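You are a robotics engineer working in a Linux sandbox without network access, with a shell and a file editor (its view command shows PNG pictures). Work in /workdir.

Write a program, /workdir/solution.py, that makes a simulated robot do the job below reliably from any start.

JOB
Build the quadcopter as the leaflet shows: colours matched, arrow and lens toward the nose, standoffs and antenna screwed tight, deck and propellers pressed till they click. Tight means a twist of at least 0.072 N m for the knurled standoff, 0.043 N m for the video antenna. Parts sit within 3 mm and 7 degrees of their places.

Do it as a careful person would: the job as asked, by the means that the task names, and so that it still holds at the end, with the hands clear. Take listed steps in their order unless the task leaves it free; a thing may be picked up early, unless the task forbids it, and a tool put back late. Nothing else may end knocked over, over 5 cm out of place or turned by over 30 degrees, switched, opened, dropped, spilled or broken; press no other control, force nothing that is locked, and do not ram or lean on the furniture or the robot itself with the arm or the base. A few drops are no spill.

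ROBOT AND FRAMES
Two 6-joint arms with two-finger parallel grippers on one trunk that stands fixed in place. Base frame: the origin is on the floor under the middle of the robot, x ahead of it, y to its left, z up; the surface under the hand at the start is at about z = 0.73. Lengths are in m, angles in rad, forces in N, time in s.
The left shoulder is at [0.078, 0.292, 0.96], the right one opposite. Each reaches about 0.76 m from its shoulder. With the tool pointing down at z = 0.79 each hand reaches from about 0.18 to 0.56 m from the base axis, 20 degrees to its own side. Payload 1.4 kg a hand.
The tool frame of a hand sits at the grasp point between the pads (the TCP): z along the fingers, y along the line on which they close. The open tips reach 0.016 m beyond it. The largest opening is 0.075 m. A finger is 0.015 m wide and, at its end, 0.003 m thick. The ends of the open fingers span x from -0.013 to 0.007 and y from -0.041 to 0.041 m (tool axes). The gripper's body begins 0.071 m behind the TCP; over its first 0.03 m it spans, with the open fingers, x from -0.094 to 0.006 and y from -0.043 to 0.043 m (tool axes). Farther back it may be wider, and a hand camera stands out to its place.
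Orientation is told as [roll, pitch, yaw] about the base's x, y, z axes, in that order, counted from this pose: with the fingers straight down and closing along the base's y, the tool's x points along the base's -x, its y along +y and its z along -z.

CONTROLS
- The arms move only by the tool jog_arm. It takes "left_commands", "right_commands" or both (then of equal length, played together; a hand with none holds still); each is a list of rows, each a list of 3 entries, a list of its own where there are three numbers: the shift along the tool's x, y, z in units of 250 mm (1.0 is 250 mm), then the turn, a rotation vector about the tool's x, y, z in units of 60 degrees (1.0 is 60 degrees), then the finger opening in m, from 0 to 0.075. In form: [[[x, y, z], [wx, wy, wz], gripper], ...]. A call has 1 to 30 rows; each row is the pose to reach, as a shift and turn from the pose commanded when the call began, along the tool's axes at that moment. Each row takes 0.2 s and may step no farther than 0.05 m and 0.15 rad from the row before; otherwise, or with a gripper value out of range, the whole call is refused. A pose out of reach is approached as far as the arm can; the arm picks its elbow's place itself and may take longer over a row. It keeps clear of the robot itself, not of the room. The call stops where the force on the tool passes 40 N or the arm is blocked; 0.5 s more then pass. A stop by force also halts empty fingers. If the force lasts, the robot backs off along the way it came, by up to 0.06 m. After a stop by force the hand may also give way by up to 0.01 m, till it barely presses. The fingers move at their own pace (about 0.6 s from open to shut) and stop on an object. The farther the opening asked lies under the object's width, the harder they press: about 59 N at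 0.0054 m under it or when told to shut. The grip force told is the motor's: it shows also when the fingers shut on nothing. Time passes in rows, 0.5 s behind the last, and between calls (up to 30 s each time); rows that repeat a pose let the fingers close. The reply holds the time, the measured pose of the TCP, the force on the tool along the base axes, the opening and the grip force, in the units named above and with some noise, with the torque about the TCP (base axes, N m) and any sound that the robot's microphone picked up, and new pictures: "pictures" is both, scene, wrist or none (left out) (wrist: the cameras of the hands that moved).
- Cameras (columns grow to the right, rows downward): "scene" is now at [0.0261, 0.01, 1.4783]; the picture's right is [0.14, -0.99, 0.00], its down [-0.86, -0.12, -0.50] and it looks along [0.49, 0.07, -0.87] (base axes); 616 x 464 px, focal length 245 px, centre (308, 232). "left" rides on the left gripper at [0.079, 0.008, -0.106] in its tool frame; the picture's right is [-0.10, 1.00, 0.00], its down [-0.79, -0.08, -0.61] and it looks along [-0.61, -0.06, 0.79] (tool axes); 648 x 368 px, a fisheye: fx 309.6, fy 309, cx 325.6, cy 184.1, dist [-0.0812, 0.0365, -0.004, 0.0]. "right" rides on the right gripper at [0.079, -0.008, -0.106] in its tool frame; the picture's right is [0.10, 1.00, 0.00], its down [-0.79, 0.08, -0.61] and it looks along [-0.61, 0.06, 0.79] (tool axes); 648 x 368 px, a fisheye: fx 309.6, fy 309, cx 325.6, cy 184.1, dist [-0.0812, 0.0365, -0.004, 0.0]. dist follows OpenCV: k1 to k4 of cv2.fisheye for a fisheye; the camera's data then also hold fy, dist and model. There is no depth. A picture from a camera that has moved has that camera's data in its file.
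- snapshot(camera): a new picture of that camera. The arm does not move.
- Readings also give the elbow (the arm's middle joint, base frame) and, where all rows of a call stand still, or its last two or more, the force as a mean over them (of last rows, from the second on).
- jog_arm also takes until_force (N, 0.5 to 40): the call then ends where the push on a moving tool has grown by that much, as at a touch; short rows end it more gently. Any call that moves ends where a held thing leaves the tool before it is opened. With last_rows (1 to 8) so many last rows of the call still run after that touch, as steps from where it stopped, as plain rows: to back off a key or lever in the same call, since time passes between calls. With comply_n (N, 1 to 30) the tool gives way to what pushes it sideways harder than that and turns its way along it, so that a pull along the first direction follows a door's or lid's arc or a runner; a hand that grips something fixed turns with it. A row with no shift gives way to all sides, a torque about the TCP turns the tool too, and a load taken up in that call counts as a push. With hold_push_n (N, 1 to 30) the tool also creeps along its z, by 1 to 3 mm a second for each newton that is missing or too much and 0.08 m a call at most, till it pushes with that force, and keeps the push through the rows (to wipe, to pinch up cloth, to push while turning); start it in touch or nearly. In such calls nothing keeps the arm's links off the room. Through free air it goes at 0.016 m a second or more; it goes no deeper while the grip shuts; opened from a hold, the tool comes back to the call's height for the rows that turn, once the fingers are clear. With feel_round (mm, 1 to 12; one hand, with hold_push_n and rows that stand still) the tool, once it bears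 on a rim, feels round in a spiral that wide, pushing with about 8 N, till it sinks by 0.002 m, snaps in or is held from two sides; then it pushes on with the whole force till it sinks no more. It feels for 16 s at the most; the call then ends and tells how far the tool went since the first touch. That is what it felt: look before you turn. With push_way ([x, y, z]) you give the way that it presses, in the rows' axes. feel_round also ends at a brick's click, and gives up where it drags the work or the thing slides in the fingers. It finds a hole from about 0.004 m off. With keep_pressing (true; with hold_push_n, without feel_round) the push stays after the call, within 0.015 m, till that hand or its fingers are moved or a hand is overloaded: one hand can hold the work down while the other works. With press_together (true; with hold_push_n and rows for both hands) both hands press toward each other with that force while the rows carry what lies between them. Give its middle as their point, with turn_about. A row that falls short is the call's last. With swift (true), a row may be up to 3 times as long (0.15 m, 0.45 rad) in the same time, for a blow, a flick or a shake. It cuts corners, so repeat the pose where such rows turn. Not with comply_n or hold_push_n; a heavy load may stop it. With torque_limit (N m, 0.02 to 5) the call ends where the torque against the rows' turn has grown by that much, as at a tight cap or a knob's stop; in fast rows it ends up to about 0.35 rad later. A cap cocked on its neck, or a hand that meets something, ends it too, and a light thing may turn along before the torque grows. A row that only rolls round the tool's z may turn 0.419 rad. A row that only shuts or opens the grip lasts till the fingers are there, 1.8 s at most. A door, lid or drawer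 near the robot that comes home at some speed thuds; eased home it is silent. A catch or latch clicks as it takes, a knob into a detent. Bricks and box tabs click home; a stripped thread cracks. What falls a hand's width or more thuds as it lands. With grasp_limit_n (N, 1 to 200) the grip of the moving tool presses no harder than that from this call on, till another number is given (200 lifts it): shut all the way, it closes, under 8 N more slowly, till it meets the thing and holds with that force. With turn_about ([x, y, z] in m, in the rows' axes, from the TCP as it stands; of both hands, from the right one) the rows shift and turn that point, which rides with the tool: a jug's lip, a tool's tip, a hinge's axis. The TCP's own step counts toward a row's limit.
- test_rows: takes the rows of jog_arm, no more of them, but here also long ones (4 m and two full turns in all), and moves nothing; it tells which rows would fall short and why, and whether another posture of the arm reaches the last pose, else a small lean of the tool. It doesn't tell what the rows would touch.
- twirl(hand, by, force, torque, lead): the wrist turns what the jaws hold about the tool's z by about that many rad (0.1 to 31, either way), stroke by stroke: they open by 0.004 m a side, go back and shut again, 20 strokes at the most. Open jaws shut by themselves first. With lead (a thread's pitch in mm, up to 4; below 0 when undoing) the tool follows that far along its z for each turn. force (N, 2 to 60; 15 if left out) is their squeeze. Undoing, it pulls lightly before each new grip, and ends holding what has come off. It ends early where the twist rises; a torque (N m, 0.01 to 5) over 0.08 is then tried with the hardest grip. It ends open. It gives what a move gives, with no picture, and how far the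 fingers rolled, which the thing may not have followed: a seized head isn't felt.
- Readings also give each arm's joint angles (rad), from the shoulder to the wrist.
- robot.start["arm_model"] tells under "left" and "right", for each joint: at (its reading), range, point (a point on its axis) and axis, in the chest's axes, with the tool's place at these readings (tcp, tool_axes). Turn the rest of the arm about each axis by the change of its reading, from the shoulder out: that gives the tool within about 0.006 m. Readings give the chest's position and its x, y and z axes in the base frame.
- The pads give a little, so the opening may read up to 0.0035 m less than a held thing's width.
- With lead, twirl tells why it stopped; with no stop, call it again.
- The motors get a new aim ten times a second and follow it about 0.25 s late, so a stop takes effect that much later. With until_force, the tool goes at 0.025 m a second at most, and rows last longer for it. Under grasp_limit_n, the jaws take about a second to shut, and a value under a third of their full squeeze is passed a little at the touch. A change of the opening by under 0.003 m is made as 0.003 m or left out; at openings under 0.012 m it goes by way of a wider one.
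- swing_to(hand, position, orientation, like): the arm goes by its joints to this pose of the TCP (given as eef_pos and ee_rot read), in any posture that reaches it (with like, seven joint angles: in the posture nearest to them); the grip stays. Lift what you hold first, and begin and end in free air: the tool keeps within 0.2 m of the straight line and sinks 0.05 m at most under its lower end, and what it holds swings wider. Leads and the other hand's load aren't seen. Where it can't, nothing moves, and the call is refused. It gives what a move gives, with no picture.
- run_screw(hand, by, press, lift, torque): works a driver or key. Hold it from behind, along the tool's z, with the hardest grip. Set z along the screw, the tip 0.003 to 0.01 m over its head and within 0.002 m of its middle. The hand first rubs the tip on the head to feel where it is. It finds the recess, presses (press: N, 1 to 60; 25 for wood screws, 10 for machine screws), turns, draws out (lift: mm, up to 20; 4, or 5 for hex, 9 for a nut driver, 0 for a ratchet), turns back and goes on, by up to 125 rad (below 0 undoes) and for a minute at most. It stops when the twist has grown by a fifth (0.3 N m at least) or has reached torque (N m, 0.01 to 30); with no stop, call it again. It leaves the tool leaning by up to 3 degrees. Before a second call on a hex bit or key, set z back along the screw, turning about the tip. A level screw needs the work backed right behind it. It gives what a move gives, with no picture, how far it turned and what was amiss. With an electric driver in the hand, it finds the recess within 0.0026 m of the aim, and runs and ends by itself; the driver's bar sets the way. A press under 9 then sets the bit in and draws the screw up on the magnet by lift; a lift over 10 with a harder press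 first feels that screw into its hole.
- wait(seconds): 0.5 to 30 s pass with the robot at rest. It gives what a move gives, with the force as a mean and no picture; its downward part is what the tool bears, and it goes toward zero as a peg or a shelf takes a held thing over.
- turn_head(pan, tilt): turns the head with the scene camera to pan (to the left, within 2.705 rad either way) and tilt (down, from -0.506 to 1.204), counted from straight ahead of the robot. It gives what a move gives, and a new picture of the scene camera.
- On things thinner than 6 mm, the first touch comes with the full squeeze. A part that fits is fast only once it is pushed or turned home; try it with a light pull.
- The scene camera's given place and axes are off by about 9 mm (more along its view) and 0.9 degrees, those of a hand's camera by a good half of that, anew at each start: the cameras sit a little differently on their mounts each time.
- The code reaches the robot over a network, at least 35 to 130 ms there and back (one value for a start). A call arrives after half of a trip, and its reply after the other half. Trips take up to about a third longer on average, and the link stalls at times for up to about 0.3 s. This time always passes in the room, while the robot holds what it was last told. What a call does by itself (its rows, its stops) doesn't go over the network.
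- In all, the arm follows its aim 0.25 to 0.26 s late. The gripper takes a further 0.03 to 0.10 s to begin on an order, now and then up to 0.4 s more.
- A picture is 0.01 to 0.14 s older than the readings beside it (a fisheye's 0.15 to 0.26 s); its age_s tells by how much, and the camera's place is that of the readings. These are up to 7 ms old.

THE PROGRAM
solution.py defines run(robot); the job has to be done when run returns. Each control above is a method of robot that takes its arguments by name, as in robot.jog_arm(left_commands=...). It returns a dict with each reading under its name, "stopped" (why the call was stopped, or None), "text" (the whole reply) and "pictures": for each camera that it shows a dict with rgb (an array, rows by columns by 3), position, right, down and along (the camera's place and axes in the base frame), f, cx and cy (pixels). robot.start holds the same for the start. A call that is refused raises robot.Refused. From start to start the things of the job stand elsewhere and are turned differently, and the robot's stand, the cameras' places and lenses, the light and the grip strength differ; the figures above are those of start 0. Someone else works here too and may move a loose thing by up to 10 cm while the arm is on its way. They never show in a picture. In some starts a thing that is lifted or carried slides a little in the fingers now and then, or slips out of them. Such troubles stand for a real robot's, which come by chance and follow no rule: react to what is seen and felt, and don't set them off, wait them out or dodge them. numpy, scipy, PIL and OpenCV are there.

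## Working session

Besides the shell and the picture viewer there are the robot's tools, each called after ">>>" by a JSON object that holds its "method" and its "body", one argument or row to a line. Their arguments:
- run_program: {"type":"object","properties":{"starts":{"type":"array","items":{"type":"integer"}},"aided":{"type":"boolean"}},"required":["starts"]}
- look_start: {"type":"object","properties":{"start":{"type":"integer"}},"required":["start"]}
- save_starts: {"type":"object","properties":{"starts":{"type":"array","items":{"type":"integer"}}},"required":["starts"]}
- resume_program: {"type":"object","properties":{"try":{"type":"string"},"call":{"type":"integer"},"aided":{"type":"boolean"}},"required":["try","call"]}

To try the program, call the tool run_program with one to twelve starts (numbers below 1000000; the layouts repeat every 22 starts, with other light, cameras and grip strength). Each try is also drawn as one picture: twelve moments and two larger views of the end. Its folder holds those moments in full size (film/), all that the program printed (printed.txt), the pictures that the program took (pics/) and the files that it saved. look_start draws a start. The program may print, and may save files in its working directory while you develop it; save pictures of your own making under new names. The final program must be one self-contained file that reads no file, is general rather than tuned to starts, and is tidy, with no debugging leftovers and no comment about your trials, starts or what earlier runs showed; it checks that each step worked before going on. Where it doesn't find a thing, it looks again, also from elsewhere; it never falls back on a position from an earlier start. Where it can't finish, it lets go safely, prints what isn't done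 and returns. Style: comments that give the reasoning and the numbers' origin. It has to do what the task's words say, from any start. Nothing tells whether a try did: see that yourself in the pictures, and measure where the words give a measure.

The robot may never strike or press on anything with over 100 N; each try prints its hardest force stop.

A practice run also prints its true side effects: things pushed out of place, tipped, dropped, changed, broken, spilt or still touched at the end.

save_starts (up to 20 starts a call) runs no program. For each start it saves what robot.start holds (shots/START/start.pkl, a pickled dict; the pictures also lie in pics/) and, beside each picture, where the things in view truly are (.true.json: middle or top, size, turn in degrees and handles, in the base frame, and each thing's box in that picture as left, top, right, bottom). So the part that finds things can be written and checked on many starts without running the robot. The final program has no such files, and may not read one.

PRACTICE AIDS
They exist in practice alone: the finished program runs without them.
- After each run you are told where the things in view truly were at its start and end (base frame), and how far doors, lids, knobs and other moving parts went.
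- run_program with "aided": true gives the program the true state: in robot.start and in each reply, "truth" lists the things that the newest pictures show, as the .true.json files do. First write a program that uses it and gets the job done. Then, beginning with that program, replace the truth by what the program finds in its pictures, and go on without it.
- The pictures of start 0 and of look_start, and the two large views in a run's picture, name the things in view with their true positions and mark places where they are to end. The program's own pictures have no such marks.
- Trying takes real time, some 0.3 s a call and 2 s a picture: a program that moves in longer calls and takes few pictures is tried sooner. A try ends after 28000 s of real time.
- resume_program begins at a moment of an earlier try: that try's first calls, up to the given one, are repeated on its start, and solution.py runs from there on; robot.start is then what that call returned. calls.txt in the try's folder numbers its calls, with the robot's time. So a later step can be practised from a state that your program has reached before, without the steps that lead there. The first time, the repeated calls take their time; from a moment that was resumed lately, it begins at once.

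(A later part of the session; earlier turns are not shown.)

```bash
cd /workdir; cat src/g_find.py src/h_ground.py src/i_grips.py
```

```text
# ---------------------------------------------------------------------------
# Finding things: the pictures are laid over each other on a chart of the table,
# each shape's view from above is tried all over it, and the best places are
# checked by fitting the shape's edges.
# ---------------------------------------------------------------------------

CELL = 0.003
LEVELS = np.array([0, 8, 16, 24, 36, 60]) * MM


def heights(shape, T, x, y):
    """The height and paint of a shape's top at these places; -1 and 0 beside it."""
    eye = apply(T, shape.middle) + 8 * UP
    rays = unit(np.stack([x - eye[0], y - eye[1], np.full(x.shape, -8.0)], axis=-1)).reshape(-1, 3)
    depth, paint, _ = cast([(shape, T)], eye, rays)
    return np.where(depth < 9, eye[2] + depth * rays[:, 2], -1).reshape(x.shape), paint.reshape(x.shape)


def resting(shape, R):
    """The pose so turned with its middle over the origin and its lowest point at z = 0."""
    middle = R @ shape.middle
    return pose(R, (-middle[0], -middle[1], -(shape.corners @ R[2]).min()))


def pattern(shape, T):
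    """For each paint seen from above, and for the table around: points on it, their levels, and its weight."""
    fine = max(0.0015, shape.radius / 50)
    x, y = np.meshgrid(*[np.arange(-shape.radius - 0.012, shape.radius + 0.012, fine)] * 2, indexing="ij")
    z, paint = heights(shape, T, x, y)
    beside = cv2.distanceTransform((z < 0).astype(np.uint8), cv2.DIST_L2, 3) * fine
    groups = []
    for k in np.unique(paint):
        mask = (paint == k) & (z < 0.09) if k else (beside > 0.004) & (beside < 0.006 + fine)
        inner = cv2.erode(mask.astype(np.uint8), np.ones((2, 2), np.uint8)) > 0
        if not k or inner.sum() * fine ** 2 > 20e-6:
            i = np.flatnonzero(inner if k else mask)
            weight = len(i) ** 0.25
            i = i[np.argsort(np.arange(len(i)) * 0.618034 % 1)[:36]]
            groups.append((k, np.c_[x.flat[i], y.flat[i]], np.abs(z.flat[i][:, None] - LEVELS).argmin(axis=1), weight))
    return groups


class Chart:
    def __init__(self, pictures, low=(0.08, -0.72), high=(1.04, 0.72)):
        self.x, self.y = np.meshgrid(*[np.arange(a, b, CELL, dtype=np.float32) for a, b in zip(low, high)], indexing="ij")
        self.views, self.sights, self.layers = [], {}, {}
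        self.inside = np.ones(self.x.shape)
        for picture in pictures:
            picture.recall()
            self.views.append((picture, picture.back.astype(np.float32), picture.free()))

    def blend(self, image_of, level=0, unseen=0.0):
        """A value for each cell at that level, from an image of each picture. Near views count most."""
        if level not in self.sights:
            points = np.dstack([self.x, self.y, np.full_like(self.x, TABLE + LEVELS[level])])
            self.sights[level] = []
            for picture, back, free in self.views:
                P = cv2.transform(points, back[:3])
                uv = picture.lens.project(P).astype(np.float32)
                weight = picture.lens.shows(uv) * sample(free, uv, cv2.INTER_NEAREST) * (0.16 / (P * P).sum(axis=2)) ** 3
                self.sights[level].append((picture, uv, weight))
        total = sum(weight * sample(image_of(picture), uv) for picture, uv, weight in self.sights[level])
        return (total + 0.025 * unseen) / (sum(weight for _, _, weight in self.sights[level]) + 0.025)

    def layer(self, paint, level):
        """How surely each cell has that paint at that level."""
        if (paint, level) not in self.layers:
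            self.layers[paint, level] = self.blend(lambda picture: picture.likeness(paint), level, 0.2)
        return self.layers[paint, level]

    def taken(self, things):
        mask = np.zeros(self.x.shape, np.uint8)
        for thing in things:
            for hull in thing.shape.hulls:
                cells = (apply(thing.pose, hull)[:, 1::-1] - (self.y[0, 0], self.x[0, 0])) / CELL
                cv2.fillConvexPoly(mask, cv2.convexHull(np.rint(cells).astype(np.int32)), 1)
        return cv2.dilate(mask, np.ones((3, 3), np.uint8)) > 0

    def bound(self, table):
        """How far each cell is from the table's rim, or from where no hand reaches."""
        half = SHAPES["table"].high
        self.inside = np.minimum.reduce([self.x - table[0] + half[0], 0.78 - self.x, half[1] - np.abs(self.y - table[1])])

    def places(self, kind, R, known, count):
        """The best few (score, pose) for that kind, lying so turned, where no known thing is."""
        shape = SHAPES[kind]
        rest = resting(shape, R)
        groups, taken = pattern(shape, rest), self.taken(known) | (self.inside < -0.012)
        main = max(groups[1:], key=lambda group: group[3])[0]
        pad = int(shape.radius / CELL) + 6
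        stacks, possible = [], np.pad(np.ones(taken.shape, bool), pad)
        for paint, points, levels, _ in groups:
            used, levels[:] = np.unique(levels, return_inverse=True)
            if paint:
                stack = [np.where(taken, 0.2, self.layer(paint, level)) for level in used]
            else:
                stack = [np.where(taken, 0.6, np.minimum(self.layer(0, 0), 1.1 - self.layer(main, 0)))]
            stacks.append(np.pad(np.array(stack, np.float32), ((0, 0), (pad, pad), (pad, pad))))
            reach = 2 * int(np.linalg.norm(points, axis=1).min() / CELL) + 5
            possible &= cv2.dilate(stacks[-1].max(axis=0), np.ones((reach, reach), np.uint8)) > 0.4
        cells = np.flatnonzero(possible)
        period = 2 * np.pi / (SYMMETRY.get(kind, 1) if R[2, 2] > 0.9 else 1)
        yaws = np.arange(0, period, min(0.005 / shape.radius, 0.2))
        scores = np.zeros((len(yaws), len(cells)), np.float32)
        for (_, points, levels, weight), stack in zip(groups, stacks):
            for score, yaw in zip(scores, yaws):
                offsets = np.rint(points @ rot_z(yaw)[:2, :2].T / CELL).astype(int) @ (stack.shape[2], 1) + levels * stack[0].size
                score += weight * np.log(sum(stack.take(cells + offset) for offset in offsets) / len(offsets) + 0.05)
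        scores = np.exp(scores / sum(group[3] for group in groups)) - 0.05
        at = np.c_[np.unravel_index(cells, possible.shape)] * CELL + (self.x[0, 0], self.y[0, 0]) - pad * CELL
        best, found = scores.max(axis=0) - 4 * np.maximum(0.025 - np.pad(self.inside, pad, "edge").flat[cells], 0), []
        while len(found) < count and len(cells) and best.max() > 0.3:
            i = best.argmax()
            found.append((best[i], pose(rot_z(yaws[scores[:, i].argmax()]), (*at[i], TABLE)) @ rest))
            apart = np.linalg.norm(at - at[i], axis=1)
            best = np.where(apart < 0.008 + shape.radius / 4, 0, best - 0.04 * (apart < 0.1))
        return found

    def table(self):
        """The middle of the table's top. Its sides are where its colour is inside but not outside; toward the
        robot the floor may be as bright as the table, but it is bluer."""
        across = self.layer(0, 0)[(self.x[:, 0] > 0.32) & (self.x[:, 0] < 0.7)].mean(axis=0)
        side = np.r_[np.full(6, -1.0), np.ones(6), np.zeros(int(SHAPES["table"].high[1] / CELL) - 6)]
        y = self.y[0, np.convolve(across - 0.5, np.r_[side, side[::-1]], "same").argmax()]
        hue = np.median(self.blend(lambda picture: picture.hue[..., 1])[:, np.abs(self.y[0] - y) < 0.38], axis=1)
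        near = self.x[(hue < -0.022) & (self.x[:, 0] < 0.34), 0].max(initial=0.14)
        return np.array([near + SHAPES["table"].high[0], y, TABLE])


def find_leaflet(pictures):
    """The pose at which the leaflet's figures are darkest against its blank spots."""
    spots = np.array([(0, y, z) for y, z in FIGURES + BLANKS]) @ LEAFLET_LEAN.T * MM
    best, reach = np.array([0.66, 0.0, 0.0]), np.array([0.2, 0.28, 0.5])
    for counts in ((41, 57, 17), (9, 9, 9)):
        tries = best + reach * np.stack(np.meshgrid(*[np.linspace(-1, 1, n) for n in counts]), axis=-1).reshape(-1, 3)
        c, s = np.cos(tries[:, 2:]), np.sin(tries[:, 2:])
        points = np.dstack([tries[:, :1] + c * spots[:, 0] - s * spots[:, 1], tries[:, 1:2] + s * spots[:, 0] + c * spots[:, 1],
                            TABLE + 0 * c + spots[:, 2]]).astype(np.float32).reshape(counts[0], -1, 3)
        total, weight = 0, 0.3
        for picture in pictures:
            picture.recall()
            if picture.camera[0, 2] > 0.4 and picture.eye[0] > 0.2:
                uv = picture.lens.project(cv2.transform(points, picture.back[:3]))
                seen = picture.lens.shows(uv) * sample(picture.free(), uv, cv2.INTER_NEAREST)
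                darkness = cv2.GaussianBlur(picture.level, (0, 0), 12) - cv2.GaussianBlur(picture.level, (0, 0), 3)
                total, weight = total + seen * np.clip(sample(darkness, uv), -0.08, 0.15), weight + seen
        darkness = (total / weight).reshape(len(tries), -1)
        score = darkness[:, :len(FIGURES)].mean(axis=1) - darkness[:, len(FIGURES):].mean(axis=1)
        best, reach = tries[score.argmax()], 3 * reach / counts
    return pose(rot_z(best[2]), (*best[:2], TABLE))


# ---------------------------------------------------------------------------
# Room for the hands. The table is a map of heights, so a hand that clears it at
# the bottom of its way also clears it all the way straight down and up.
# ---------------------------------------------------------------------------

def hand_skin():
    """Points on the hand with the side of their finger (or 0) and their distance from the tips, sparser with that."""
    body = [box(-94, 7, -44, 44, -101, -61, ""), rod(-44, 0, 30, -140, -101, ""), box(0, 70, -12, 12, -123, -107, ""),
            turned(box(-16, 16, -25, 25, -16, 16, ""), rot_y(-38 * DEG), (84, 0, -113))]
    random, found = np.random.default_rng(0), []
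    for side, solids in ((1, finger_solids(1)), (-1, finger_solids(-1)), (0, body)):
        shape = Shape([(points, "finger") for points, _ in solids])
        faces = np.vstack([points[ConvexHull(points).simplices] for points, _ in solids]) * MM
        points = np.vstack([shape.corners, shape.points, *(random.dirichlet(np.ones(3), 60) @ faces)])
        while len(points):
            away = norm(points[0] - (0, 0, 0.016))
            found.append((*points[0], side, away))
            points = points[np.linalg.norm(points - points[0], axis=1) > 0.0017 + 0.11 * away]
    return np.array(found)


SKIN = hand_skin()
CLEARANCES = np.array([0.8, 1.6, 2.6, 4, 6, 9, 13, 18, 24]) * MM
CRAMPED = np.array([np.inf, 7, 3.5, 1.6, 0.7, 0.25, 0])  # the cost of passing only so many of these clearances


def disc(radius):
    x = np.arange(-int(radius), int(radius) + 1)
    return (np.hypot(x, x[:, None]) <= radius).astype(np.uint8)


class Ground:
    """Heights over the table in tenths of a mm, on cells of 1 mm."""

    def __init__(self, pieces, low, high):
        self.low = np.array(low, float)
        self.top = np.zeros(np.rint((high - self.low) / MM).astype(int), np.uint16)
        self.wide = None
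        for shape, T in pieces:
            corners = apply(T, shape.corners)[:, :2]
            a, b = self.cells(corners.min(axis=0)), np.add(self.cells(corners.max(axis=0)), 1)
            x, y = np.meshgrid(*[self.low[k] + np.arange(a[k], b[k]) * MM for k in (0, 1)], indexing="ij")
            self.fill((slice(a[0], b[0]), slice(a[1], b[1])), heights(shape, T, x, y)[0])

    def cells(self, points):
        return tuple(np.clip(((points[..., k] - float(self.low[k])) * 1000 + 0.5).astype(np.int32), 0, self.top.shape[k] - 1) for k in (0, 1))

    def fill(self, where, z):
        self.top[where] = np.maximum(self.top[where], (z - TABLE) * 1e4)

    def wall_in(self, table):
        """A wall may stand at the table's right edge, and other furniture a little beyond its left one."""
        half = SHAPES["table"].high[1]
        self.fill(np.s_[:, :self.cells(table - half + 0.003)[1]], 2.0)
        self.fill(np.s_[:, self.cells(table + half + 0.13)[1]:], TABLE + 0.15)

    def widen(self):
        """The map widened by each clearance, and raised by a part of it."""
        layers, top, done = [], self.top, 0
        for r in CLEARANCES / MM:
            top = cv2.dilate(self.top, disc(r + 0.3)) if r < 5 else cv2.dilate(top, disc(r - done))
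            layers.append(top + (top > 0) * np.uint16(4 * r))
            done = r
        self.wide = np.array(layers).ravel()
        self.widest = cv2.dilate(self.top, np.ones((2 * int(BALLS[0] / MM) + 13,) * 2, np.uint8))

    def passes(self, points, away):
        """How many clearances each set of points passes. Points far from the fingertips, whose place is
        less sure, begin at a wider one."""
        if self.wide is None:
            self.widen()
        i, j = self.cells(points)
        index = i * self.top.shape[1] + j + (np.digitize(away, (0.022, 0.045, 0.075)) * self.top.size).astype(np.int32)
        z = (points[..., 2] - TABLE) * 1e4
        passed, left = np.zeros(len(points), int), np.arange(len(points))
        for k in range(len(CRAMPED) - 1, 0, -1):
            clear = (self.wide.take(index[left] + (k - 1) * self.top.size) <= z[left]).all(axis=1)
            passed[left[clear]], left = k, left[~clear]
        return passed

    def cramp(self, poses, gaps):
        """The cost of the hand's lack of room at each pose."""
        cost = np.zeros(len(poses))
        for k in range(0, len(poses), 500):
            T, gap = poses[k:k + 500].astype(np.float32), np.broadcast_to(gaps, len(poses))[k:k + 500]
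            points = np.c_[SKIN[:, :3], np.ones(len(SKIN)), SKIN[:, 3]].astype(np.float32) @ np.concatenate(
                [T[:, :3].transpose(0, 2, 1), (T[:, :3, 1] * gap[:, None] / 2)[:, None].astype(np.float32)], axis=1)
            points[..., 2] -= 0.03 * np.maximum(SKIN[:, 4] - 0.01, 0)
            lowest = points[..., 2].min(axis=1) - TABLE
            cost[k:k + 500] = np.inf
            above = np.flatnonzero(lowest > 0)
            cost[k + above] = CRAMPED[self.passes(points[above], SKIN[:, 4])] + 0.8 * np.exp(-lowest[above] / 0.0015)
        return cost

    def bars(self, balls):
        """Whether the links and motors of each arm come too near."""
        if self.wide is None:
            self.widen()
        return (self.widest[self.cells(balls[..., 4:12, :])] > (balls[..., 4:12, 2] - BALLS[0] - TABLE) * 1e4).any(axis=-1)

    def room(self):
        """From each cell to the nearest that isn't bare."""
        return cv2.distanceTransform((self.top == 0).astype(np.uint8), cv2.DIST_L2, 3) * MM


def strain(hand, q, spare=0.04):
    """The cost of postures near the joints' ends, infinite where they leave less than spare or the arm meets itself.
    The elbow is kept from straightening and folding, and the fourth joint from where it sticks."""
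    low, high = JOINT_LOW.copy(), JOINT_HIGH + 0 * q
    low[2], high[..., 2], high[..., 3] = 0.42, 2.54, np.clip(1.34 + 0.3 * (q[..., 2] - 0.8), 1.34, 1.46)
    margin = np.minimum(q - low, high - q) - spare
    balls = hand.arm.balls(q)
    apart = distances(balls[..., :8, :], balls[..., 12:14, :]).min(axis=(-1, -2)) - 0.085 - spare / 4
    cost = 1.5 * (np.maximum(1 - margin / 0.25, 0) ** 2).sum(axis=-1) + 1.5 * np.maximum(1 - apart / 0.04, 0) ** 2
    return np.where((margin.min(axis=-1) < 0) | (apart < 0), np.inf, cost)


def between_arms(balls, others):
    """The room between two arms."""
    return (distances(balls[..., 7:, :], others[..., 4:, :]) - BALLS[7:, None] - BALLS[4:]).min(axis=(-1, -2))


# ---------------------------------------------------------------------------
# The ways to hold each thing, and the ways it can lie.
# ---------------------------------------------------------------------------

def across_y(width, x0, x1, z0, z1):
    """Two faces for the pads: the pose of a rectangle midway between them, its size, and their distance (mm)."""
    return [(pose(None, np.array([(x0 + x1) / 2, 0, (z0 + z1) / 2]) * MM), (x1 - x0, z1 - z0), width)]


def spun(pinches, turn, x=0):
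    return [(pose(rot_z(turn), (x * MM, 0, 0)) @ T, size, width) for T, size, width in pinches]


def across_x(*numbers):
    return spun(across_y(*numbers), np.pi / 2)


def all_round(width, z0, z1, x=0):
    return [pinch for k in range(8) for pinch in spun(across_y(width, -1.5, 1.5, z0, z1), k * np.pi / 8, x)]


def square(width, z0, z1):
    return across_y(width, -width / 2, width / 2, z0, z1) + across_x(width, -width / 2, width / 2, z0, z1)


PINCHES = {
    "frame": across_x(64, -34, 34, BED - 3, BED) + across_x(29, 47, 73, BED, BED + 9) + across_x(33, -65, -43, BED, BED + 8),
    "clamp plate": square(58, 0, 3),
    "standoff": all_round(12, 0, 30) + [(pose(rot_x(np.pi / 2), (0, 0, 18 * MM)), (7, 7), 36)],
    "power board": square(36, 0, 8.8),
    "flight controller": square(36, 0, 11.5),
    "receiver": across_y(16, -13, 13, 0, 19) + across_x(26, -8, 8, 0, 19),
    "nose camera": across_x(22, -11, 11, 0, 22.4),
    "antenna": all_round(15, 55.8, 70.8),
    "deck": across_x(37.6, -34, 34, 3, 12.6) + across_y(68, -18, 18, 3, 12.6),
    "battery": across_x(30, -28, 28, 1.6, 25.7) + across_y(60, -13, 13, 1.6, 25.7),
}
for _colour in ("red", "blue"):
    PINCHES[_colour + " arm"] = across_y(15.9, 42, 71, BED, BED + 5.2) + all_round(27.4, 24, 37, MOTOR)
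    PINCHES[_colour + " propeller"] = all_round(13.1, 0, 12)
PAD_MIDDLE = np.array([-0.0015, 0, 0.010])  # of the circle that fits into the end of a pad
SPARE = 0.0035  # between an open finger and the thing
# What is screwed is held from straight above, with the fingertips at this height (mm): on a standoff, over the plate's pins.
SCREWED = {"standoff": 24.3, "antenna": 58}


def centre_of_mass(shape):
    return np.average(shape.middles, axis=0, weights=[ConvexHull(points).volume for points, _ in shape.solids])


@lru_cache(None)
def grips(kind):
    """The tool's poses in the thing's axes, the widths, and the costs. A grip is the better the more
    of the pads it uses, against turning too, and the nearer it is to the middle of the weight."""
    x, z = (v.ravel() for v in np.meshgrid(np.arange(-25, 6, 1.0), np.arange(-8.5, 16, 1.0)))
    pad = np.c_[x, 0 * x, z][x > -7.4 - 0.736 * (16 - z)] * MM - PAD_MIDDLE
    leans = np.array([rot_y(k * 7.5 * DEG) @ DOWN @ flip for k in range(48) for flip in (np.eye(3), rot_z(np.pi))])
    weight, found, known = centre_of_mass(SHAPES[kind]), [], {}
    for T, size, width in PINCHES[kind]:
        if size not in known:
            half = np.array(size) / 2
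            u = np.linspace(-1, 1, 2 * int(min(half[0] / 4, 3)) + 3) * (half[0] - 2) if half[0] > 4 else (-4.6, -3.3, 0, 3.3, 4.6)
            v = np.linspace(-half[1] + min(6.3, half[1] * 4), half[1] + 4.8, 5 + int(half[1] / 2))
            spots = np.array([(a, 0, b) for a in u for b in v]) * MM
            on = (pad @ leans.transpose(0, 2, 1))[:, None] + spots[:, None]
            inside = (np.abs(on[..., ::2]) < half * MM).all(axis=-1)
            area = inside.sum(axis=-1)
            # On a narrow face the pad needn't reach beyond the middle.
            i, j = np.nonzero((area >= 12) & ((half[0] > 4) | (np.outer(leans[:, 0, 2], spots[:, 0]) < -0.3 * np.abs(spots[:, 0]) + 1e-9)))
            on, inside, area = on[i, j], inside[i, j, :, None], area[i, j]
            middle = (on * inside).sum(axis=1) / area[:, None]
            lever_arm = np.sqrt((((on - middle[:, None]) * inside) ** 2).sum(axis=(1, 2)) / area)
            known[size] = pose(leans[i], spots[j] - leans[i] @ PAD_MIDDLE), middle, 25 / area + 0.003 / lever_arm
        poses, middle, cost = known[size]
        off = np.linalg.norm(apply(T, middle) - weight, axis=1)
        found.append((T @ poses, np.full(len(cost), width * MM), cost + off / 0.04 + (size[0] < 8 and width > 20) * 3))
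    if kind in SCREWED:
        poses = pose(rot_z(np.arange(24) * 15 * DEG) @ DOWN, (0, 0, (SCREWED[kind] + 16) * MM))
        found.append((poses, np.full(24, PINCHES[kind][0][2] * MM), np.full(24, 2.0)))
    return [np.concatenate(column) for column in zip(*found)]


@lru_cache(None)
def rests(kind):
    """The turns in which the thing lies stably, the most upright first: on those faces of its hull that its weight is over."""
    shape = SHAPES[kind]
    hull, weight = ConvexHull(shape.corners), centre_of_mass(shape)
    normals, offsets = hull.equations[:, :3], hull.equations[:, 3]
    feet = weight - normals * (normals @ weight + offsets)[:, None]
    stable = (feet @ normals.T + offsets).max(axis=1) < 1e-6
    areas = np.linalg.norm(np.cross(*np.diff(shape.corners[hull.simplices], axis=1).transpose(1, 0, 2)), axis=1)
    areas = (normals @ normals.T > 0.9995) @ areas
    downs = []
    for i in np.argsort(-areas):
        if stable[i] and areas[i] > areas.max() / 8 and all((spins(kind) @ normals[i] @ down).max() < np.cos(20 * DEG) for down in downs):
            downs.append(normals[i])
    return [swing(down, -UP) if down[2] < 0.999 else rot_x(np.pi) for down in sorted(downs, key=lambda down: down[2])]
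```

```bash
cd /workdir; cat src/j_world.py
```

```text
# ---------------------------------------------------------------------------
# What is known of the hands and the things.
# ---------------------------------------------------------------------------

STILL = np.zeros((6, 6))


def evidence(S, information, pull):
    """The log likelihood of a measurement of errors with the covariance S."""
    A = np.eye(6) + S @ information
    return (pull @ np.linalg.solve(A, S @ pull) - np.linalg.slogdet(A)[1]) / 2


def spins(kind):
    """The turns about its z that leave a thing the same."""
    return rot_z(np.linspace(0, 2 * np.pi, SYMMETRY.get(kind, 1), endpoint=False))


class World:
    def __init__(self, arms):
        self.belief = Belief()
        self.hands = [Hand(self.belief, arm) for arm in arms]
        self.things = [Thing(self.belief, kind) for kind, count in KINDS.items() for _ in range(count)]
        self.frame, self.leaflet = self.all("frame")[0], Thing(self.belief, "leaflet")
        self.table = self.site = None

    def all(self, kind):
        return [thing for thing in self.things if thing.kind == kind]

    def known(self, *but):
        return [thing for thing in self.things + [self.leaflet] if thing.found and thing not in but]

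    def other(self, hand):
        return self.hands[hand is self.hands[0]]

    def ground(self, *but):
        half = SHAPES["table"].high[:2] + (0.1, 0.15)
        ground = Ground([piece for thing in self.known(*but) for piece in thing.pieces()], self.table[:2] - half, self.table[:2] + half)
        ground.wall_in(self.table)
        return ground

    def fit(self, body, picture, pieces, others, slack, maybe=STILL, least=GOOD):
        """Fits the pieces, which move with the body, and takes the result in if it is good.
        maybe: how far the body would have gone if something has moved it."""
        T = body.pose
        H = body.motion(T[:3, 3]) - picture.hand.camera.motion(T[:3, 3])
        S = H @ self.belief.P @ H.T
        fit = Fit(picture, pieces, others, T, S + slack + maybe)
        if fit.quality > least:
            # Shapes and lenses aren't exact, however many edge points there are.
            sight = fit.edges.points.mean(axis=0) - picture.eye
            floor = spread(0.1, 0.1, 0.25, 0.25)
            floor[:3, :3] += np.outer(sight, sight) * 0.004 ** 2
            less = np.linalg.inv(np.eye(6) + fit.information @ floor)
            measured = less @ fit.information, less @ fit.pull
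            fit.shifted = evidence(S + maybe, *measured) > evidence(S, *measured) + 1
            if fit.shifted:
                body.loosen(maybe)
            self.belief.update(H, *measured)
        return fit

    def observe_fingers(self, picture):
        picture.recall()
        hand = picture.hand
        others = [piece for thing in self.known() if norm(thing.middle - hand.pose[:3, 3]) < 0.12 for piece in thing.pieces()]
        return self.fit(hand, picture, hand.pieces()[:2], hand.pieces()[2:] + others, spread(0.5, 0.5, 0.1, 0.1))

    def observe(self, thing, picture, maybe=STILL, least=GOOD):
        """The frame is fitted along with what is built on it, save the arms and propellers, which have play."""
        picture.recall()
        along = [other for other in self.known(thing) if other.built and thing is self.frame and not other.kind.startswith(("red", "blue"))]
        near = [other for other in self.known(thing, *along)
                if norm(other.middle - thing.middle) < other.shape.radius + thing.shape.radius + 0.06]
        others = [piece for body in near + [picture.hand] for piece in body.pieces()] + picture.beside
        pieces = [piece for body in [thing] + along for piece in body.pieces()]
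        return self.fit(thing, picture, pieces, others, spread(0.5, 0.5, 0.3, 0.3), maybe, least)

    def follow(self, thing, picture, maybe):
        """Whether the thing is about where it is believed to be, or has moved a few times as far as maybe.
        Close to the expected place a poorer fit will do."""
        before = self.belief.save()
        quality = self.observe(thing, picture, maybe, FAIR).quality
        if quality < GOOD + 0.05:
            near = self.belief.save()
            self.belief.restore(before)
            if self.observe(thing, picture, 12 * maybe).quality > max(quality + 0.04, GOOD):
                return True
            self.belief.restore(near)
        return quality > FAIR

    def views(self, thing, pictures):
        """The pictures that show most of the thing from near enough, the best first."""
        points = apply(thing.pose, thing.shape.points[thing.shape.rank < 40 / len(thing.shape.rank)])
        worth = []
        for picture in pictures:
            picture.recall()
            uv = picture.project(points[None])
            share = (picture.lens.shows(uv) * sample(picture.free(), uv, cv2.INTER_NEAREST)).mean()
            distance = norm(picture.eye - thing.middle)
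            worth.append(share / distance ** 2 if share > 0.45 and distance < 0.55 + thing.shape.radius else 0)
        return [pictures[i] for i in np.argsort(worth)[::-1] if worth[i]]

    def appraise(self, thing, T, covariance, pictures):
        """Tries the thing at T, and tells how well the best of these pictures bear that out."""
        thing.put(thing.parent, T, covariance)
        views = self.views(thing, pictures)[:3] if len(pictures) > 1 else pictures
        qualities = sorted(self.observe(thing, picture).quality for picture in views)[-2:]
        return np.mean(qualities) if qualities else 0.0

    def choose(self, thing, poses, covariance, pictures, sure=1.0, least=GOOD):
        """Puts the thing at the one of these poses that the pictures show best, if any is good."""
        before, best, quality = self.belief.save(), None, least
        for T in poses:
            self.belief.restore(before)
            appraised = self.appraise(thing, T, covariance, pictures)
            if appraised > quality:
                best, quality = self.belief.save(), appraised
            if quality > sure:
                break
        self.belief.restore(best or before)
        return quality if best else 0.0

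    def search(self, thing, chart, turns=None, count=8):
        """Looks all over the chart for the thing, lying in one of the given ways."""
        pictures, known = [view[0] for view in chart.views], [other for other in self.known(thing) if other.kind not in FIXED or thing.kind in FIXED]
        usual = rests(thing.kind)[thing.kind == "standoff"]
        places = sorted((place for R in turns or [usual] for place in chart.places(thing.kind, R, known, count)), key=lambda place: -place[0])
        poses = [T for score, T in places[:count] if score > places[0][0] - 0.2]
        thing.attach(None)
        several, before = len(pictures) > 1, self.belief.save()
        covariance = spread(3, 3, 3, max(4, 0.2 / thing.shape.radius)) if several else spread(20, 0.5, 0.7, 6)
        if thing.kind in FIXED:
            covariance = spread(5, 0.7, 0.1, 3)
        quality = self.choose(thing, poses, covariance, pictures, 0.7, 0.3)
        for variants in (self.turns_of, self.leans_of)[:1 + several]:
            if quality and (variants == self.turns_of or quality < 0.66 and thing.kind not in FIXED):
                poses = [thing.pose] + variants(thing)
                self.belief.restore(before)
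                quality = self.choose(thing, poses, covariance, pictures, 1.0, 0.3)
        if quality < GOOD + 0.02:
            self.belief.restore(before)
            return False
        thing.quality, thing.found, thing.stud = quality, True, 0.0
        if thing.kind == "standoff":
            self.tell_ends(thing, self.views(thing, pictures)[:5])
        return True

    def turns_of(self, thing):
        n, centre = TURNS.get(thing.kind, 1), pose(None, thing.middle)
        angles = np.arange(1, n) * 2 * np.pi / n / SYMMETRY.get(thing.kind, 1)
        return [centre @ pose(rot_z(a)) @ inv(centre) @ thing.pose for a in angles]

    def leans_of(self, thing):
        """Poses with one side, or all of it, up on something about 10 mm high."""
        T, lean = thing.pose, 0.008 / thing.shape.radius
        turns = [rot_of(lean * np.array([np.cos(a), np.sin(a), 0])) @ T[:3, :3] for a in np.arange(6) * np.pi / 3]
        return [raised(T, 0.009)] + [shifted(resting(thing.shape, R), (*thing.middle[:2], TABLE)) for R in turns]

    def tell_ends(self, standoff, pictures):
        """Turns a standoff end for end if its stud is at the other one. The steel has nearly the table's colour, but
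        from the side it is a ridge, and on the end face it is brighter than the brass, where the bore is darker."""
        middle, axis = apply(standoff.pose, (0, 0, 0.015)), standoff.pose[:3, 2]
        for picture in pictures:
            picture.recall()
            sight = middle - picture.eye
            for way in (1, -1):
                along, across = way * np.array([15, 17, 18, 19, 20]) * MM, np.array([-1, 0, 1, -4.3, -3.5, 3.5, 4.3]) * MM
                points = middle + along[:, None, None] * axis + across[:, None] * unit(np.cross(axis, sight))
                colour = sample(picture.colour, picture.project(points))
                ridge, facing = colour[:, :3].mean(axis=1) - colour[:, 3:].mean(axis=1), -way * axis @ unit(sight)
                signs = (np.clip(facing / 0.4, 0, 1) * ridge[0, 0]
                         + max(1 - abs(facing) / 0.5, 0) * (np.abs(ridge[1:, 0]) - 2 * ridge[1:, 2]).mean())
                standoff.stud += way * np.clip(signs, -0.3, 0.3) * 0.3 / norm(sight)
        if standoff.stud < 0:
            standoff.stud *= -1
            standoff.local = standoff.local @ pose(rot_y(np.pi), (0, 0, 0.03))

    def overlapping(self, thing):
        """The other things that are over or under this one."""
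        x, y, _ = apply(thing.pose, thing.shape.points[thing.shape.rank < 150 / len(thing.shape.rank)]).T
        return [other for other in self.known(thing) if norm(other.middle - thing.middle) < other.shape.radius + thing.shape.radius
                and (heights(other.shape, other.pose, x, y)[0] > 0).any()]

    def bottom(self, thing):
        """The height of the thing's underside beneath its middle."""
        return TABLE - self.unrest(thing)[0]

    def unrest(self, thing):
        """How far the thing would have to rise and tip to rest on the bare table."""
        T = thing.pose
        downs = np.vstack([spins(thing.kind) @ -R[2] for R in rests(thing.kind)])
        down = downs[np.argmin(downs @ T[2, :3])]
        height = ((thing.shape.corners - thing.shape.middle) @ down).max()
        return np.r_[TABLE + height - thing.middle[2], vector_of(swing(T[:3, :3] @ down, -UP))[:2]]

    def propped(self, thing):
        """Whether a loose thing seems to lie on something that isn't known."""
        return thing.kind not in FIXED and not thing.built and self.bottom(thing) > TABLE + 0.003 and not self.overlapping(thing)

    def lay(self, thing):
        """A thing that seems to rest on the bare table in one of its stable ways does so exactly."""
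        miss = self.unrest(thing)
        H, noise = thing.motion(thing.middle)[2:5], np.diag(np.array([0.3 * MM, 0.3 * DEG, 0.3 * DEG]) ** 2)
        if miss @ np.linalg.solve(H @ self.belief.P @ H.T + 9 * noise, miss) < 20 and not self.overlapping(thing):
            self.belief.update(H, np.linalg.inv(noise), np.linalg.solve(noise, miss))

    def calibrate(self, pictures):
        """Sets the hands' errors by things that are easy to tell and lie flat, found in single pictures."""
        for hand in self.hands:
            cells = []
            for picture in pictures:
                if picture.hand is hand:
                    picture.recall()
                    cells.append(picture.small[picture.bare(0.33, 0.62, 0.42)])
            cells = np.vstack(cells)
            hand.white = np.median(cells / cells.mean(axis=1, keepdims=True), axis=0).astype(np.float32)
        for picture in pictures:
            picture.recall()
            self.observe_fingers(picture.develop())
            chart, seen = None, 0
            for thing in sorted(self.things, key=lambda thing: not thing.found):
                if thing.found:
                    seen += bool(self.views(thing, [picture])) and self.observe(thing, picture).quality > GOOD
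                elif thing.kind in LANDMARKS and seen < 3:
                    chart = chart or Chart([picture], picture.eye[:2] - (0.15, 0.33), picture.eye[:2] + (0.4, 0.33))
                    seen += self.search(thing, chart, count=1)

    def take_stock(self, pictures):
        self.calibrate(pictures)
        chart = Chart(pictures)
        self.table = chart.table()
        chart.bound(self.table)
        for thing in self.things:
            thing.found, thing.quality = False, 0.0
        self.leaflet.put(None, find_leaflet(pictures), STILL)
        self.leaflet.found = True
        for thing in self.things:
            self.search(thing, chart)
        for thing in self.known(self.leaflet):
            self.lay(thing)

    def review(self, pictures, chart):
        """Checks the loose things that the pictures show, and looks for all that are missing."""
        chart.bound(self.table)
        doubted = []
        for thing in self.known():
            views = self.views(thing, pictures)[:3] if thing.kind not in FIXED and not thing.built else []
            if len(views) > 1 and not sum(self.follow(thing, picture, NUDGED) for picture in views):
                thing.found = False
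                doubted.append(thing)
        for thing in self.things:
            if not thing.found and thing.kind not in FIXED:
                if self.search(thing, chart) or thing.quality and self.search(thing, chart, rests(thing.kind)):
                    self.lay(thing)
                # What isn't seen anywhere else may just be hidden.
                thing.found |= thing in doubted
```

```bash
cd /workdir; cat src/k_plan.py src/l_drive.py
```

```text
# ---------------------------------------------------------------------------
# Plans: which hand and grip, where to set a thing down in between, where to build.
# ---------------------------------------------------------------------------

HOVER = 0.045  # a hand looks from this far above where it is to go
RELEASE = 0.0016  # between a finger and the thing that it lets go


def leaning(poses):
    """The cost of a hand's lean, and of one finger standing lower than the other."""
    lean, roll = np.arccos(np.clip(-poses[..., 2, 2], -1, 1)), np.arcsin(np.minimum(np.abs(poses[..., 2, 1]), 1))
    cost = (np.maximum(lean - 10 * DEG, 0) / (30 * DEG)) ** 2 + (roll / (16 * DEG)) ** 2
    return np.where((lean < 64 * DEG) & (roll < 40 * DEG), cost, np.inf)


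def posture(world, ground, hand, tools):
    """The cost of the arm's posture at each tool pose and above it, with the other arm parked."""
    q, other = hand.joints_for(tools), world.other(hand).arm
    cost = strain(hand, q)
    i = np.flatnonzero(np.isfinite(cost))
    balls = hand.arm.balls(q[i])
    cost[i] = np.maximum(cost[i], strain(hand, hand.joints_for(raised(tools[i], HOVER))))
    cost[i[ground.bars(balls) | (between_arms(balls, other.balls(other.parked)) < 0.01)]] = np.inf
    return cost


def best_few(costs, count):
    i = np.argsort(costs)[:count]
    return i[np.isfinite(costs[i])]


def footprint():
    """Points all over the frame with its arms on, and where the fingers will hold these."""
    arms = [(r, w) for r in range(45, 141, 12) for w in (-8, 8)] + [(MOTOR, 15), (MOTOR, -15), (58, 18), (58, -18)]
    body = [(x, y) for x in (-18, 0, 18) for y in range(-88, 80, 11)] + [(x, y) for x in (-36, 36) for y in (-24, -8, 8, 24)]
    flat = np.vstack([body] + [np.array(arms) @ rot_z(a)[:2, :2].T for a in DIAGONALS])
    return np.c_[flat, np.zeros(len(flat))] * MM


FOOTPRINT = footprint()


def rooms(world, sites, things):
    """How far the quadcopter, built at each site, stays from each of the things."""
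    cells = None
    for thing in things:
        ground = Ground(thing.pieces(), (0.1, -0.5), (0.7, 0.5))
        if cells is None:
            cells = ground.cells(FOOTPRINT @ sites[:, :3, :3].transpose(0, 2, 1) + sites[:, None, :3, 3])
        yield ground.room()[cells].min(axis=1) if ground.top.any() else np.ones(len(sites))


def choose_sites(world):
    """Poses for the frame and their costs: clear of what is fixed, with few things to be put aside, with the
    screws where a hand can turn them upright (0.47 m from its shoulder) and the motors in reach and over the table.
    The things to be screwed lie on the right and the propellers on the left."""
    x, y, yaw = (v.ravel() for v in np.meshgrid(np.arange(0.29, 0.495, 0.01), np.arange(-0.3, 0.305, 0.01), np.arange(36) * 10 * DEG))
    sites = np.concatenate([world.frame.pose[None], pose(rot_z(yaw), np.c_[x, y, TABLE + 0 * x])])
    cost = np.r_[0, np.full(len(x), 1.0)]
    screws, motors = CORNERS + [(0, -79)], [(MOTOR * np.cos(a), MOTOR * np.sin(a)) for a in DIAGONALS]
    for points, far, scale in ((screws, 0.42, 0.025), (motors, 0.5, 0.05)):
        at = (sites[:, :2, :2] @ np.transpose(points) * MM).transpose(0, 2, 1) + sites[:, None, :2, 3]
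        reach = distances(at, np.array([hand.arm.base[:2] for hand in world.hands]))
        awkward = (np.maximum(reach - far, 0) / scale) ** 2 + (np.maximum(0.3 - reach, 0) / 0.04) ** 2
        cost += (awkward + ((1, 0) if points is screws else (0, 1))).min(axis=2).max(axis=1)
    cost += (np.maximum(world.table[0] - SHAPES["table"].high[0] + 0.03 - at[..., 0].min(axis=1), 0) / 0.005) ** 2
    keep = np.r_[0, np.flatnonzero(cost < 16)]
    sites, cost, things = sites[keep], cost[keep], world.known(world.frame)
    for thing, room in zip(things, rooms(world, sites, things)):
        if thing.kind in FIXED + ("antenna",):
            cost += np.where(room < 0.006, np.inf, 3 * np.maximum(1 - room / (0.08 if thing is world.leaflet else 0.03), 0) ** 2)
        else:
            cost += np.clip((0.03 - room) / 0.018, 0, 1) ** 2 * 1.5
    chosen = [0]
    for i in best_few(cost, 3000):
        if len(chosen) < 12 and all(abs(wrap(yaw_of(sites[i]) - yaw_of(sites[k]))) > 15 * DEG for k in chosen[1:]):
            chosen.append(i)
    return sites[chosen], cost[chosen]


class Plan:
    def __init__(self, cost=np.inf, hand=None, grip=None, width=None, goal=None, number=None):
        """goal: where this grip takes the thing; number: which of the targets that is, or None for a stop on the way."""
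        self.cost, self.hand, self.grip, self.width, self.goal, self.number = cost, hand, grip, width, goal, number


class Planner:
    """Weighs all the grips on one thing."""

    def __init__(self, world, thing, shunned=()):
        """shunned: (hand, tool pose) that have failed."""
        self.world, self.thing, self.shunned = world, thing, shunned
        self.grips, self.widths, self.costs = grips(thing.kind)
        self.ground = world.ground(thing)

    @cached_property
    def starts(self):
        """Each hand's costs of the grips on the thing where it lies."""
        own = self.costs + self.alone(self.thing.pose)
        return {hand: self.reach(hand, self.thing.pose[None], own, SPARE)[0] for hand in self.world.hands}

    def alone(self, T):
        """The costs that the thing's own shape and its tilt give the grips."""
        tools, middle = T @ self.grips, apply(T, self.thing.shape.middle)[:2]
        cost = leaning(tools)
        i = np.flatnonzero(np.isfinite(cost))
        cost[i] += 0.3 * Ground([(self.thing.shape, T)], middle - 0.15, middle + 0.15).cramp(tools[i], self.widths[i] + 2 * SPARE)
        return cost

    def posture(self, hand, tools):
        cost = posture(self.world, self.ground, hand, tools)
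        for failed, T in self.shunned:
            if failed is hand:
                near = (np.linalg.norm(tools[:, :3, 3] - T[:3, 3], axis=1) < 0.04) * (tools[:, :3, :3] * T[:3, :3]).sum(axis=(1, 2))
                cost += 2 * np.exp((near - 3) / 0.15)
        return cost

    def reach(self, hand, poses, costs, spare, within=np.inf):
        """The costs, with those of taking each grip on the thing at each of the poses. The best postures have their
        room checked first, and no more once they can't come within so much of the best."""
        i = np.flatnonzero(np.isfinite(costs))
        tools = (poses[:, None] @ self.grips[i]).reshape(-1, 4, 4)
        rough = np.tile(costs[i], len(poses)) + self.posture(hand, tools)
        order, full = best_few(rough, 15000), np.full(len(rough), np.inf)
        for k in range(0, len(order), 500):
            j = order[k:k + 500]
            if full.min() + within < rough[j[0]]:
                break
            full[j] = rough[j] + self.ground.cramp(tools[j], self.widths[i[j % len(i)]] + 2 * spare)
        result = np.full((len(poses), len(costs)), np.inf)
        result[:, i] = full.reshape(len(poses), len(i))
        return result

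    def best(self, costs, goals, numbers):
        """The cheapest plan, from each hand's costs by goal and grip."""
        hand = min(costs, key=lambda hand: costs[hand].min())
        k, g = np.unravel_index(costs[hand].argmin(), costs[hand].shape)
        return Plan(costs[hand][k, g], hand, self.grips[g], self.widths[g], goals[k], numbers[k])

    def spots(self):
        """Free places on the table, away from where the quadcopter is built."""
        ground, room = self.ground, self.thing.shape.radius
        free = ground.room()[::10, ::10]
        at = np.dstack(np.meshgrid(*[ground.low[k] + np.arange(free.shape[k]) * 0.01 for k in (0, 1)], indexing="ij"))
        free = np.minimum(free, (SHAPES["table"].high[:2] - np.abs(at - self.world.table[:2])).min(axis=2) - 0.01)
        if self.world.site is not None:
            site = apply(self.world.site, FOOTPRINT)[:, :2]
            free = np.minimum(free, distances(at, site).min(axis=2) - 0.01)
        reach = np.array([np.abs(np.linalg.norm(at - hand.arm.base[:2], axis=2) - 0.37) for hand in self.world.hands])
        cost = np.where(free > room + 0.008, np.maximum(room + 0.05 - free, 0) / 0.02 + (reach.min(axis=0) / 0.1) ** 2
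                        + reach.max(axis=0) / 0.15 + np.linalg.norm(at - self.thing.middle[:2], axis=2), np.inf)
        spots = []
        while len(spots) < 7 and np.isfinite(cost.min()):
            spots.append(at.reshape(-1, 2)[cost.argmin()])
            cost[np.linalg.norm(at - spots[-1], axis=2) < 0.07] = np.inf
        return spots

    def by_way_of(self, R, ends):
        """The best plan to set the thing down so turned. ends: each hand's costs of the grips at the targets."""
        rest = resting(self.thing.shape, R)
        stops = np.array([pose(rot_z(k * np.pi / 6), (*spot, TABLE)) @ rest for spot in self.spots() for k in range(12)])
        if not len(stops):
            return Plan()
        own = self.alone(stops[0])

        def there(costs, spare):
            few = {hand: np.where(np.isin(np.arange(len(own)), best_few(costs[hand] + own, 800)[::8]), costs[hand] + own, np.inf) for hand in costs}
            return {hand: self.reach(hand, stops, few[hand], spare) for hand in costs}

        # Where no grip leads on to a target, a stop that is more upright and nearer is still a step ahead.
        onward = np.full(len(stops), 25 + 10 * np.arccos(np.clip(R[2, 2], -1, 1))) if ends else np.zeros(len(stops))
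        for costs in there(ends, SPARE).values():
            onward = np.minimum(onward, costs.min(axis=1))
        return self.best({hand: costs + onward[:, None] + 3 for hand, costs in there(self.starts, RELEASE).items()}, stops, [None] * len(stops))

    def rests(self):
        """The ways in which the thing can lie, each as near to its present turn as its symmetry allows."""
        return [max(R @ spins(self.thing.kind), key=lambda R: R[2] @ self.thing.pose[2, :3]) for R in rests(self.thing.kind)]

    def aside(self):
        """A plan to put the thing out of the way as it lies."""
        return self.by_way_of(max(self.rests(), key=lambda R: R[2] @ self.thing.pose[2, :3]), {})

    def from_hand(self, hand):
        """A plan to set down what the hand already holds, in any way that it can lie."""
        self.grips, self.widths, self.costs = inv(self.thing.local)[None], np.array([hand.width]), np.zeros(1)
        self.starts = {hand: self.costs}
        return min((self.by_way_of(R, {}) for R in self.rests()), key=lambda plan: plan.cost)

    def onto(self, targets, extra=0):
        """A plan to take the thing to one of the targets, or a step toward it."""
        own = self.alone(targets[0])
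        if self.thing.kind in SCREWED:
            own[:-24] = np.inf
        extra, numbers = np.reshape(extra, (-1, 1)), range(len(targets))
        plan = self.best({hand: self.reach(hand, targets, start + own, RELEASE, 0) + extra for hand, start in self.starts.items()}, targets, numbers)
        if plan.cost > 12:
            ends = {hand: (self.reach(hand, targets, self.costs + own, RELEASE, 1) + extra).min(axis=0) for hand in self.starts}
            for k, R in enumerate(self.rests()):
                if k == 1:  # from here on, a grip that sets the thing upright somewhere is good enough
                    righting = self.costs + self.alone(raised(resting(self.thing.shape, rests(self.thing.kind)[0]), TABLE)) + 8
                    ends = {hand: np.minimum(costs, righting) for hand, costs in ends.items()}
                if R[2, 2] > min(self.thing.pose[2, 2], 0.9) - 0.3 and plan.cost > 12 + 12 * (k > 0):
                    plan = min(plan, self.by_way_of(R, ends), key=lambda plan: plan.cost)
        return plan


# ---------------------------------------------------------------------------
# Moving and looking.
# ---------------------------------------------------------------------------

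# The survey's views for either hand: the camera's x and its y to the hand's own side (m), the hand's
# turn to that side and its lean forward (degrees). They keep the hands within 0.39 m of the middle,
# as a wall may stand at the table's edge.
SURVEY = [(0.28, 0.14, 0, 3), (0.15, 0.14, 0, 0), (0.15, 0.32, 0, 0), (0.28, 0.32, 0, 3), (0.44, 0.33, -80, 0),
          (0.38, 0.24, 0, 12), (0.44, 0.17, 80, 0), (0.29, 0.18, 70, 0)]
SURVEY_HEIGHT = 1.06


def straight(A, B, pace):
    """Poses from just after A to B."""
    step = step_between(A, B)
    n = int(max(norm(step[:3]) / pace, norm(step[3:]) / (4 * pace))) + 1
    return np.array([moved(A, step * (k + 1) / n) for k in range(n)])


class Trouble(Exception):
    """A step didn't go as planned; the caller looks again and tries anew."""


class Driver:
    def __init__(self, robot):
        self.robot = robot
        self.world = World([Arm(name, robot.start) for name in ("left", "right")])
        self.hands = self.world.hands
        self.restless = False

    def note(self, reply):
        for hand in self.hands:
            hand.arm.read(reply)
        self.present()
        return reply

    def present(self):
        """Sets the belief's hands where they are now, after work on older pictures."""
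        for hand in self.hands:
            hand.stand(hand.arm.q, hand.arm.gap)

    def play(self, aims, hold=0, **options):
        """Sends each hand through its aims. The reply tells whether that was cut short."""
        aims = {hand.arm: hand.arm.fill(some) for hand, some in aims.items()}
        n = max(map(len, aims.values())) + hold
        for k in range(0, n, 30):
            part = {arm: (rows + rows[-1:] * n)[k:min(k + 30, n)] for arm, rows in aims.items()}
            commands = {arm.name + "_commands": arm.rows(rows, arm.opening) for arm, rows in part.items()}
            reply = self.note(self.robot.jog_arm(**commands, **options))
            reply["short"] = bool(reply["stopped"]) or "out of reach" in reply["text"]
            for arm, rows in part.items():
                arm.aim = arm.q.copy() if reply["short"] else rows[-1]
                arm.astray |= reply["short"]
            if reply["short"]:
                break
        return reply

    def move(self, paths, hold=1, free=True, **options):
        """Takes each hand along its path of joint angles; free: through free air."""
        trails = {hand: np.array([hand.arm.q, *path]) for hand, path in paths.items()}
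        reply = self.play({hand: hand.arm.aims_along(path) for hand, path in paths.items()}, hold, **options)
        if reply["short"] and free:
            raise Trouble(reply["stopped"] or "a pose was out of reach")
        self.restless = max(norm(trail[-1] - trail[-5:][0]) for trail in trails.values()) > 0.15
        for hand, trail in trails.items():
            if free and (hand.arm.astray or not self.restless):
                self.settle()
                hand.arm.learn(trail[-1] - trail[-3:][0])
        return reply

    def settle(self):
        """The arms creep on for up to a second after a long move."""
        for _ in range(4):
            if self.restless:
                before = [hand.arm.q for hand in self.hands]
                self.note(self.robot.wait(seconds=0.5))
                self.restless = max(np.abs(hand.arm.q - q).max() for hand, q in zip(self.hands, before)) > 0.003

    def glide(self, hand, T, pace=0.015, **options):
        """Straight to T, at so many metres a row."""
        path = hand.joints_for(straight(hand.pose, T, pace))
        if not np.isfinite(strain(hand, path[-1], -0.1)):
            raise Trouble("a pose is out of reach")
        return self.move({hand: path}, **options)

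    def rise(self, hand, by):
        """Straight up, or as far as the arm can. A stop on the way, as when a finger brushes past, doesn't end it."""
        for _ in range(3):
            start = hand.pose
            path = hand.joints_for(straight(start, raised(start, by), 0.012))
            path = path[np.cumprod(np.isfinite(strain(hand, path, -0.08))) > 0]
            if not len(path) or not self.move({hand: path}, 0, False)["short"]:
                return
            by = max(by - hand.pose[2, 3] + start[2, 3], 0.005)

    def route(self, hand, goal):
        """Joint angles up, across and down to the goal: as low and direct as the things in the way allow."""
        held, other = hand.held, self.world.other(hand)
        ground, others = self.world.ground(held), other.arm.balls(other.q)
        points = SKIN[:, :3] + np.outer(SKIN[:, 3], (0, max(hand.gap, hand.arm.opening) / 2, 0))
        if held:
            points = np.vstack([points, apply(held.local, held.shape.points[held.shape.rank < 200 / len(held.shape.rank)])])
        haven, low, routes = hand.arm.base + (0.28, 0.1 * hand.arm.side, 0), min(hand.pose[2, 3], goal[2, 3]), []
        for rise in (0, 0.03, 0.06, 0.1, 0.15):
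            for pull in (0, 0.07, 0.18):
                legs = []
                for T in (hand.pose, goal):
                    up = raised(T, max(low + rise - T[2, 3], 0))
                    inward = (haven - up[:3, 3]) * (1, 1, 0)
                    pulled = shifted(up, unit(inward) * min(pull, norm(inward)))
                    legs.append(hand.joints_for(np.concatenate([T[None], straight(T, up, 0.03), straight(up, pulled, 0.04)])))
                a, b = legs[0][-1], legs[1][-1]
                across = hand.pose_at(np.linspace(a, b, int(max(np.abs(b - a).max() / 0.13, norm(b[:3] - a[:3]) / 0.11)) + 2))
                across = hand.joints_for(raised(across, np.maximum(low + rise - across[:, 2, 3], 0)))
                path = np.vstack([legs[0][1:], across, legs[1][::-1]])
                poses, balls = hand.pose_at(path), hand.arm.balls(path)
                skin = points @ poses[:, :3, :3].transpose(0, 2, 1) + poses[:, None, :3, 3] - 0.012 * UP
                trouble = (np.minimum(CRAMPED[ground.passes(skin, np.ones(len(points)))], 30) + 30 * ground.bars(balls)
                           + 60 * np.isinf(strain(hand, path, -0.02)) + 60 * (between_arms(balls, others) < 0))
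                routes.append((trouble.sum() + 0.1 * len(path) + 10 * rise, path))
        return min(routes, key=lambda route: route[0])[1]

    def travel(self, hand, goal):
        self.move({hand: self.route(hand, goal)})

    def park(self, hand):
        if norm(hand.q - hand.arm.parked) > 0.1:
            self.travel(hand, hand.pose_at(hand.arm.parked))

    def set_fingers(self, hand, opening):
        hand.arm.opening = min(opening, WIDEST)
        return self.play({hand: [hand.arm.aim]})

    def shoot(self, hand):
        self.settle()
        picture = Picture(hand, self.robot.snapshot(camera=hand.name)["pictures"][hand.name])
        picture.beside = self.world.other(hand).pieces()
        return picture

    def look(self, hand):
        self.present()
        picture = self.shoot(hand).develop()
        self.world.observe_fingers(picture)
        return picture

    def survey(self, shift=0.0):
        """Pictures of the whole table from both hands; shift: so much farther ahead and lower than usual."""
        pictures = []
        for x, y, turn, lean in SURVEY:
            paths = {}
            for hand in self.hands:
                side = -hand.arm.side
                R = rot_z(side * turn * DEG) @ rot_y(-lean * DEG) @ DOWN
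                paths[hand] = [hand.arm.inverse(pose(R, (x + shift, side * y, SURVEY_HEIGHT - abs(shift)) - R @ hand.camera.local[:3, 3]))]
            self.move(paths)
            pictures += [self.shoot(hand) for hand in self.hands]
        return pictures
```

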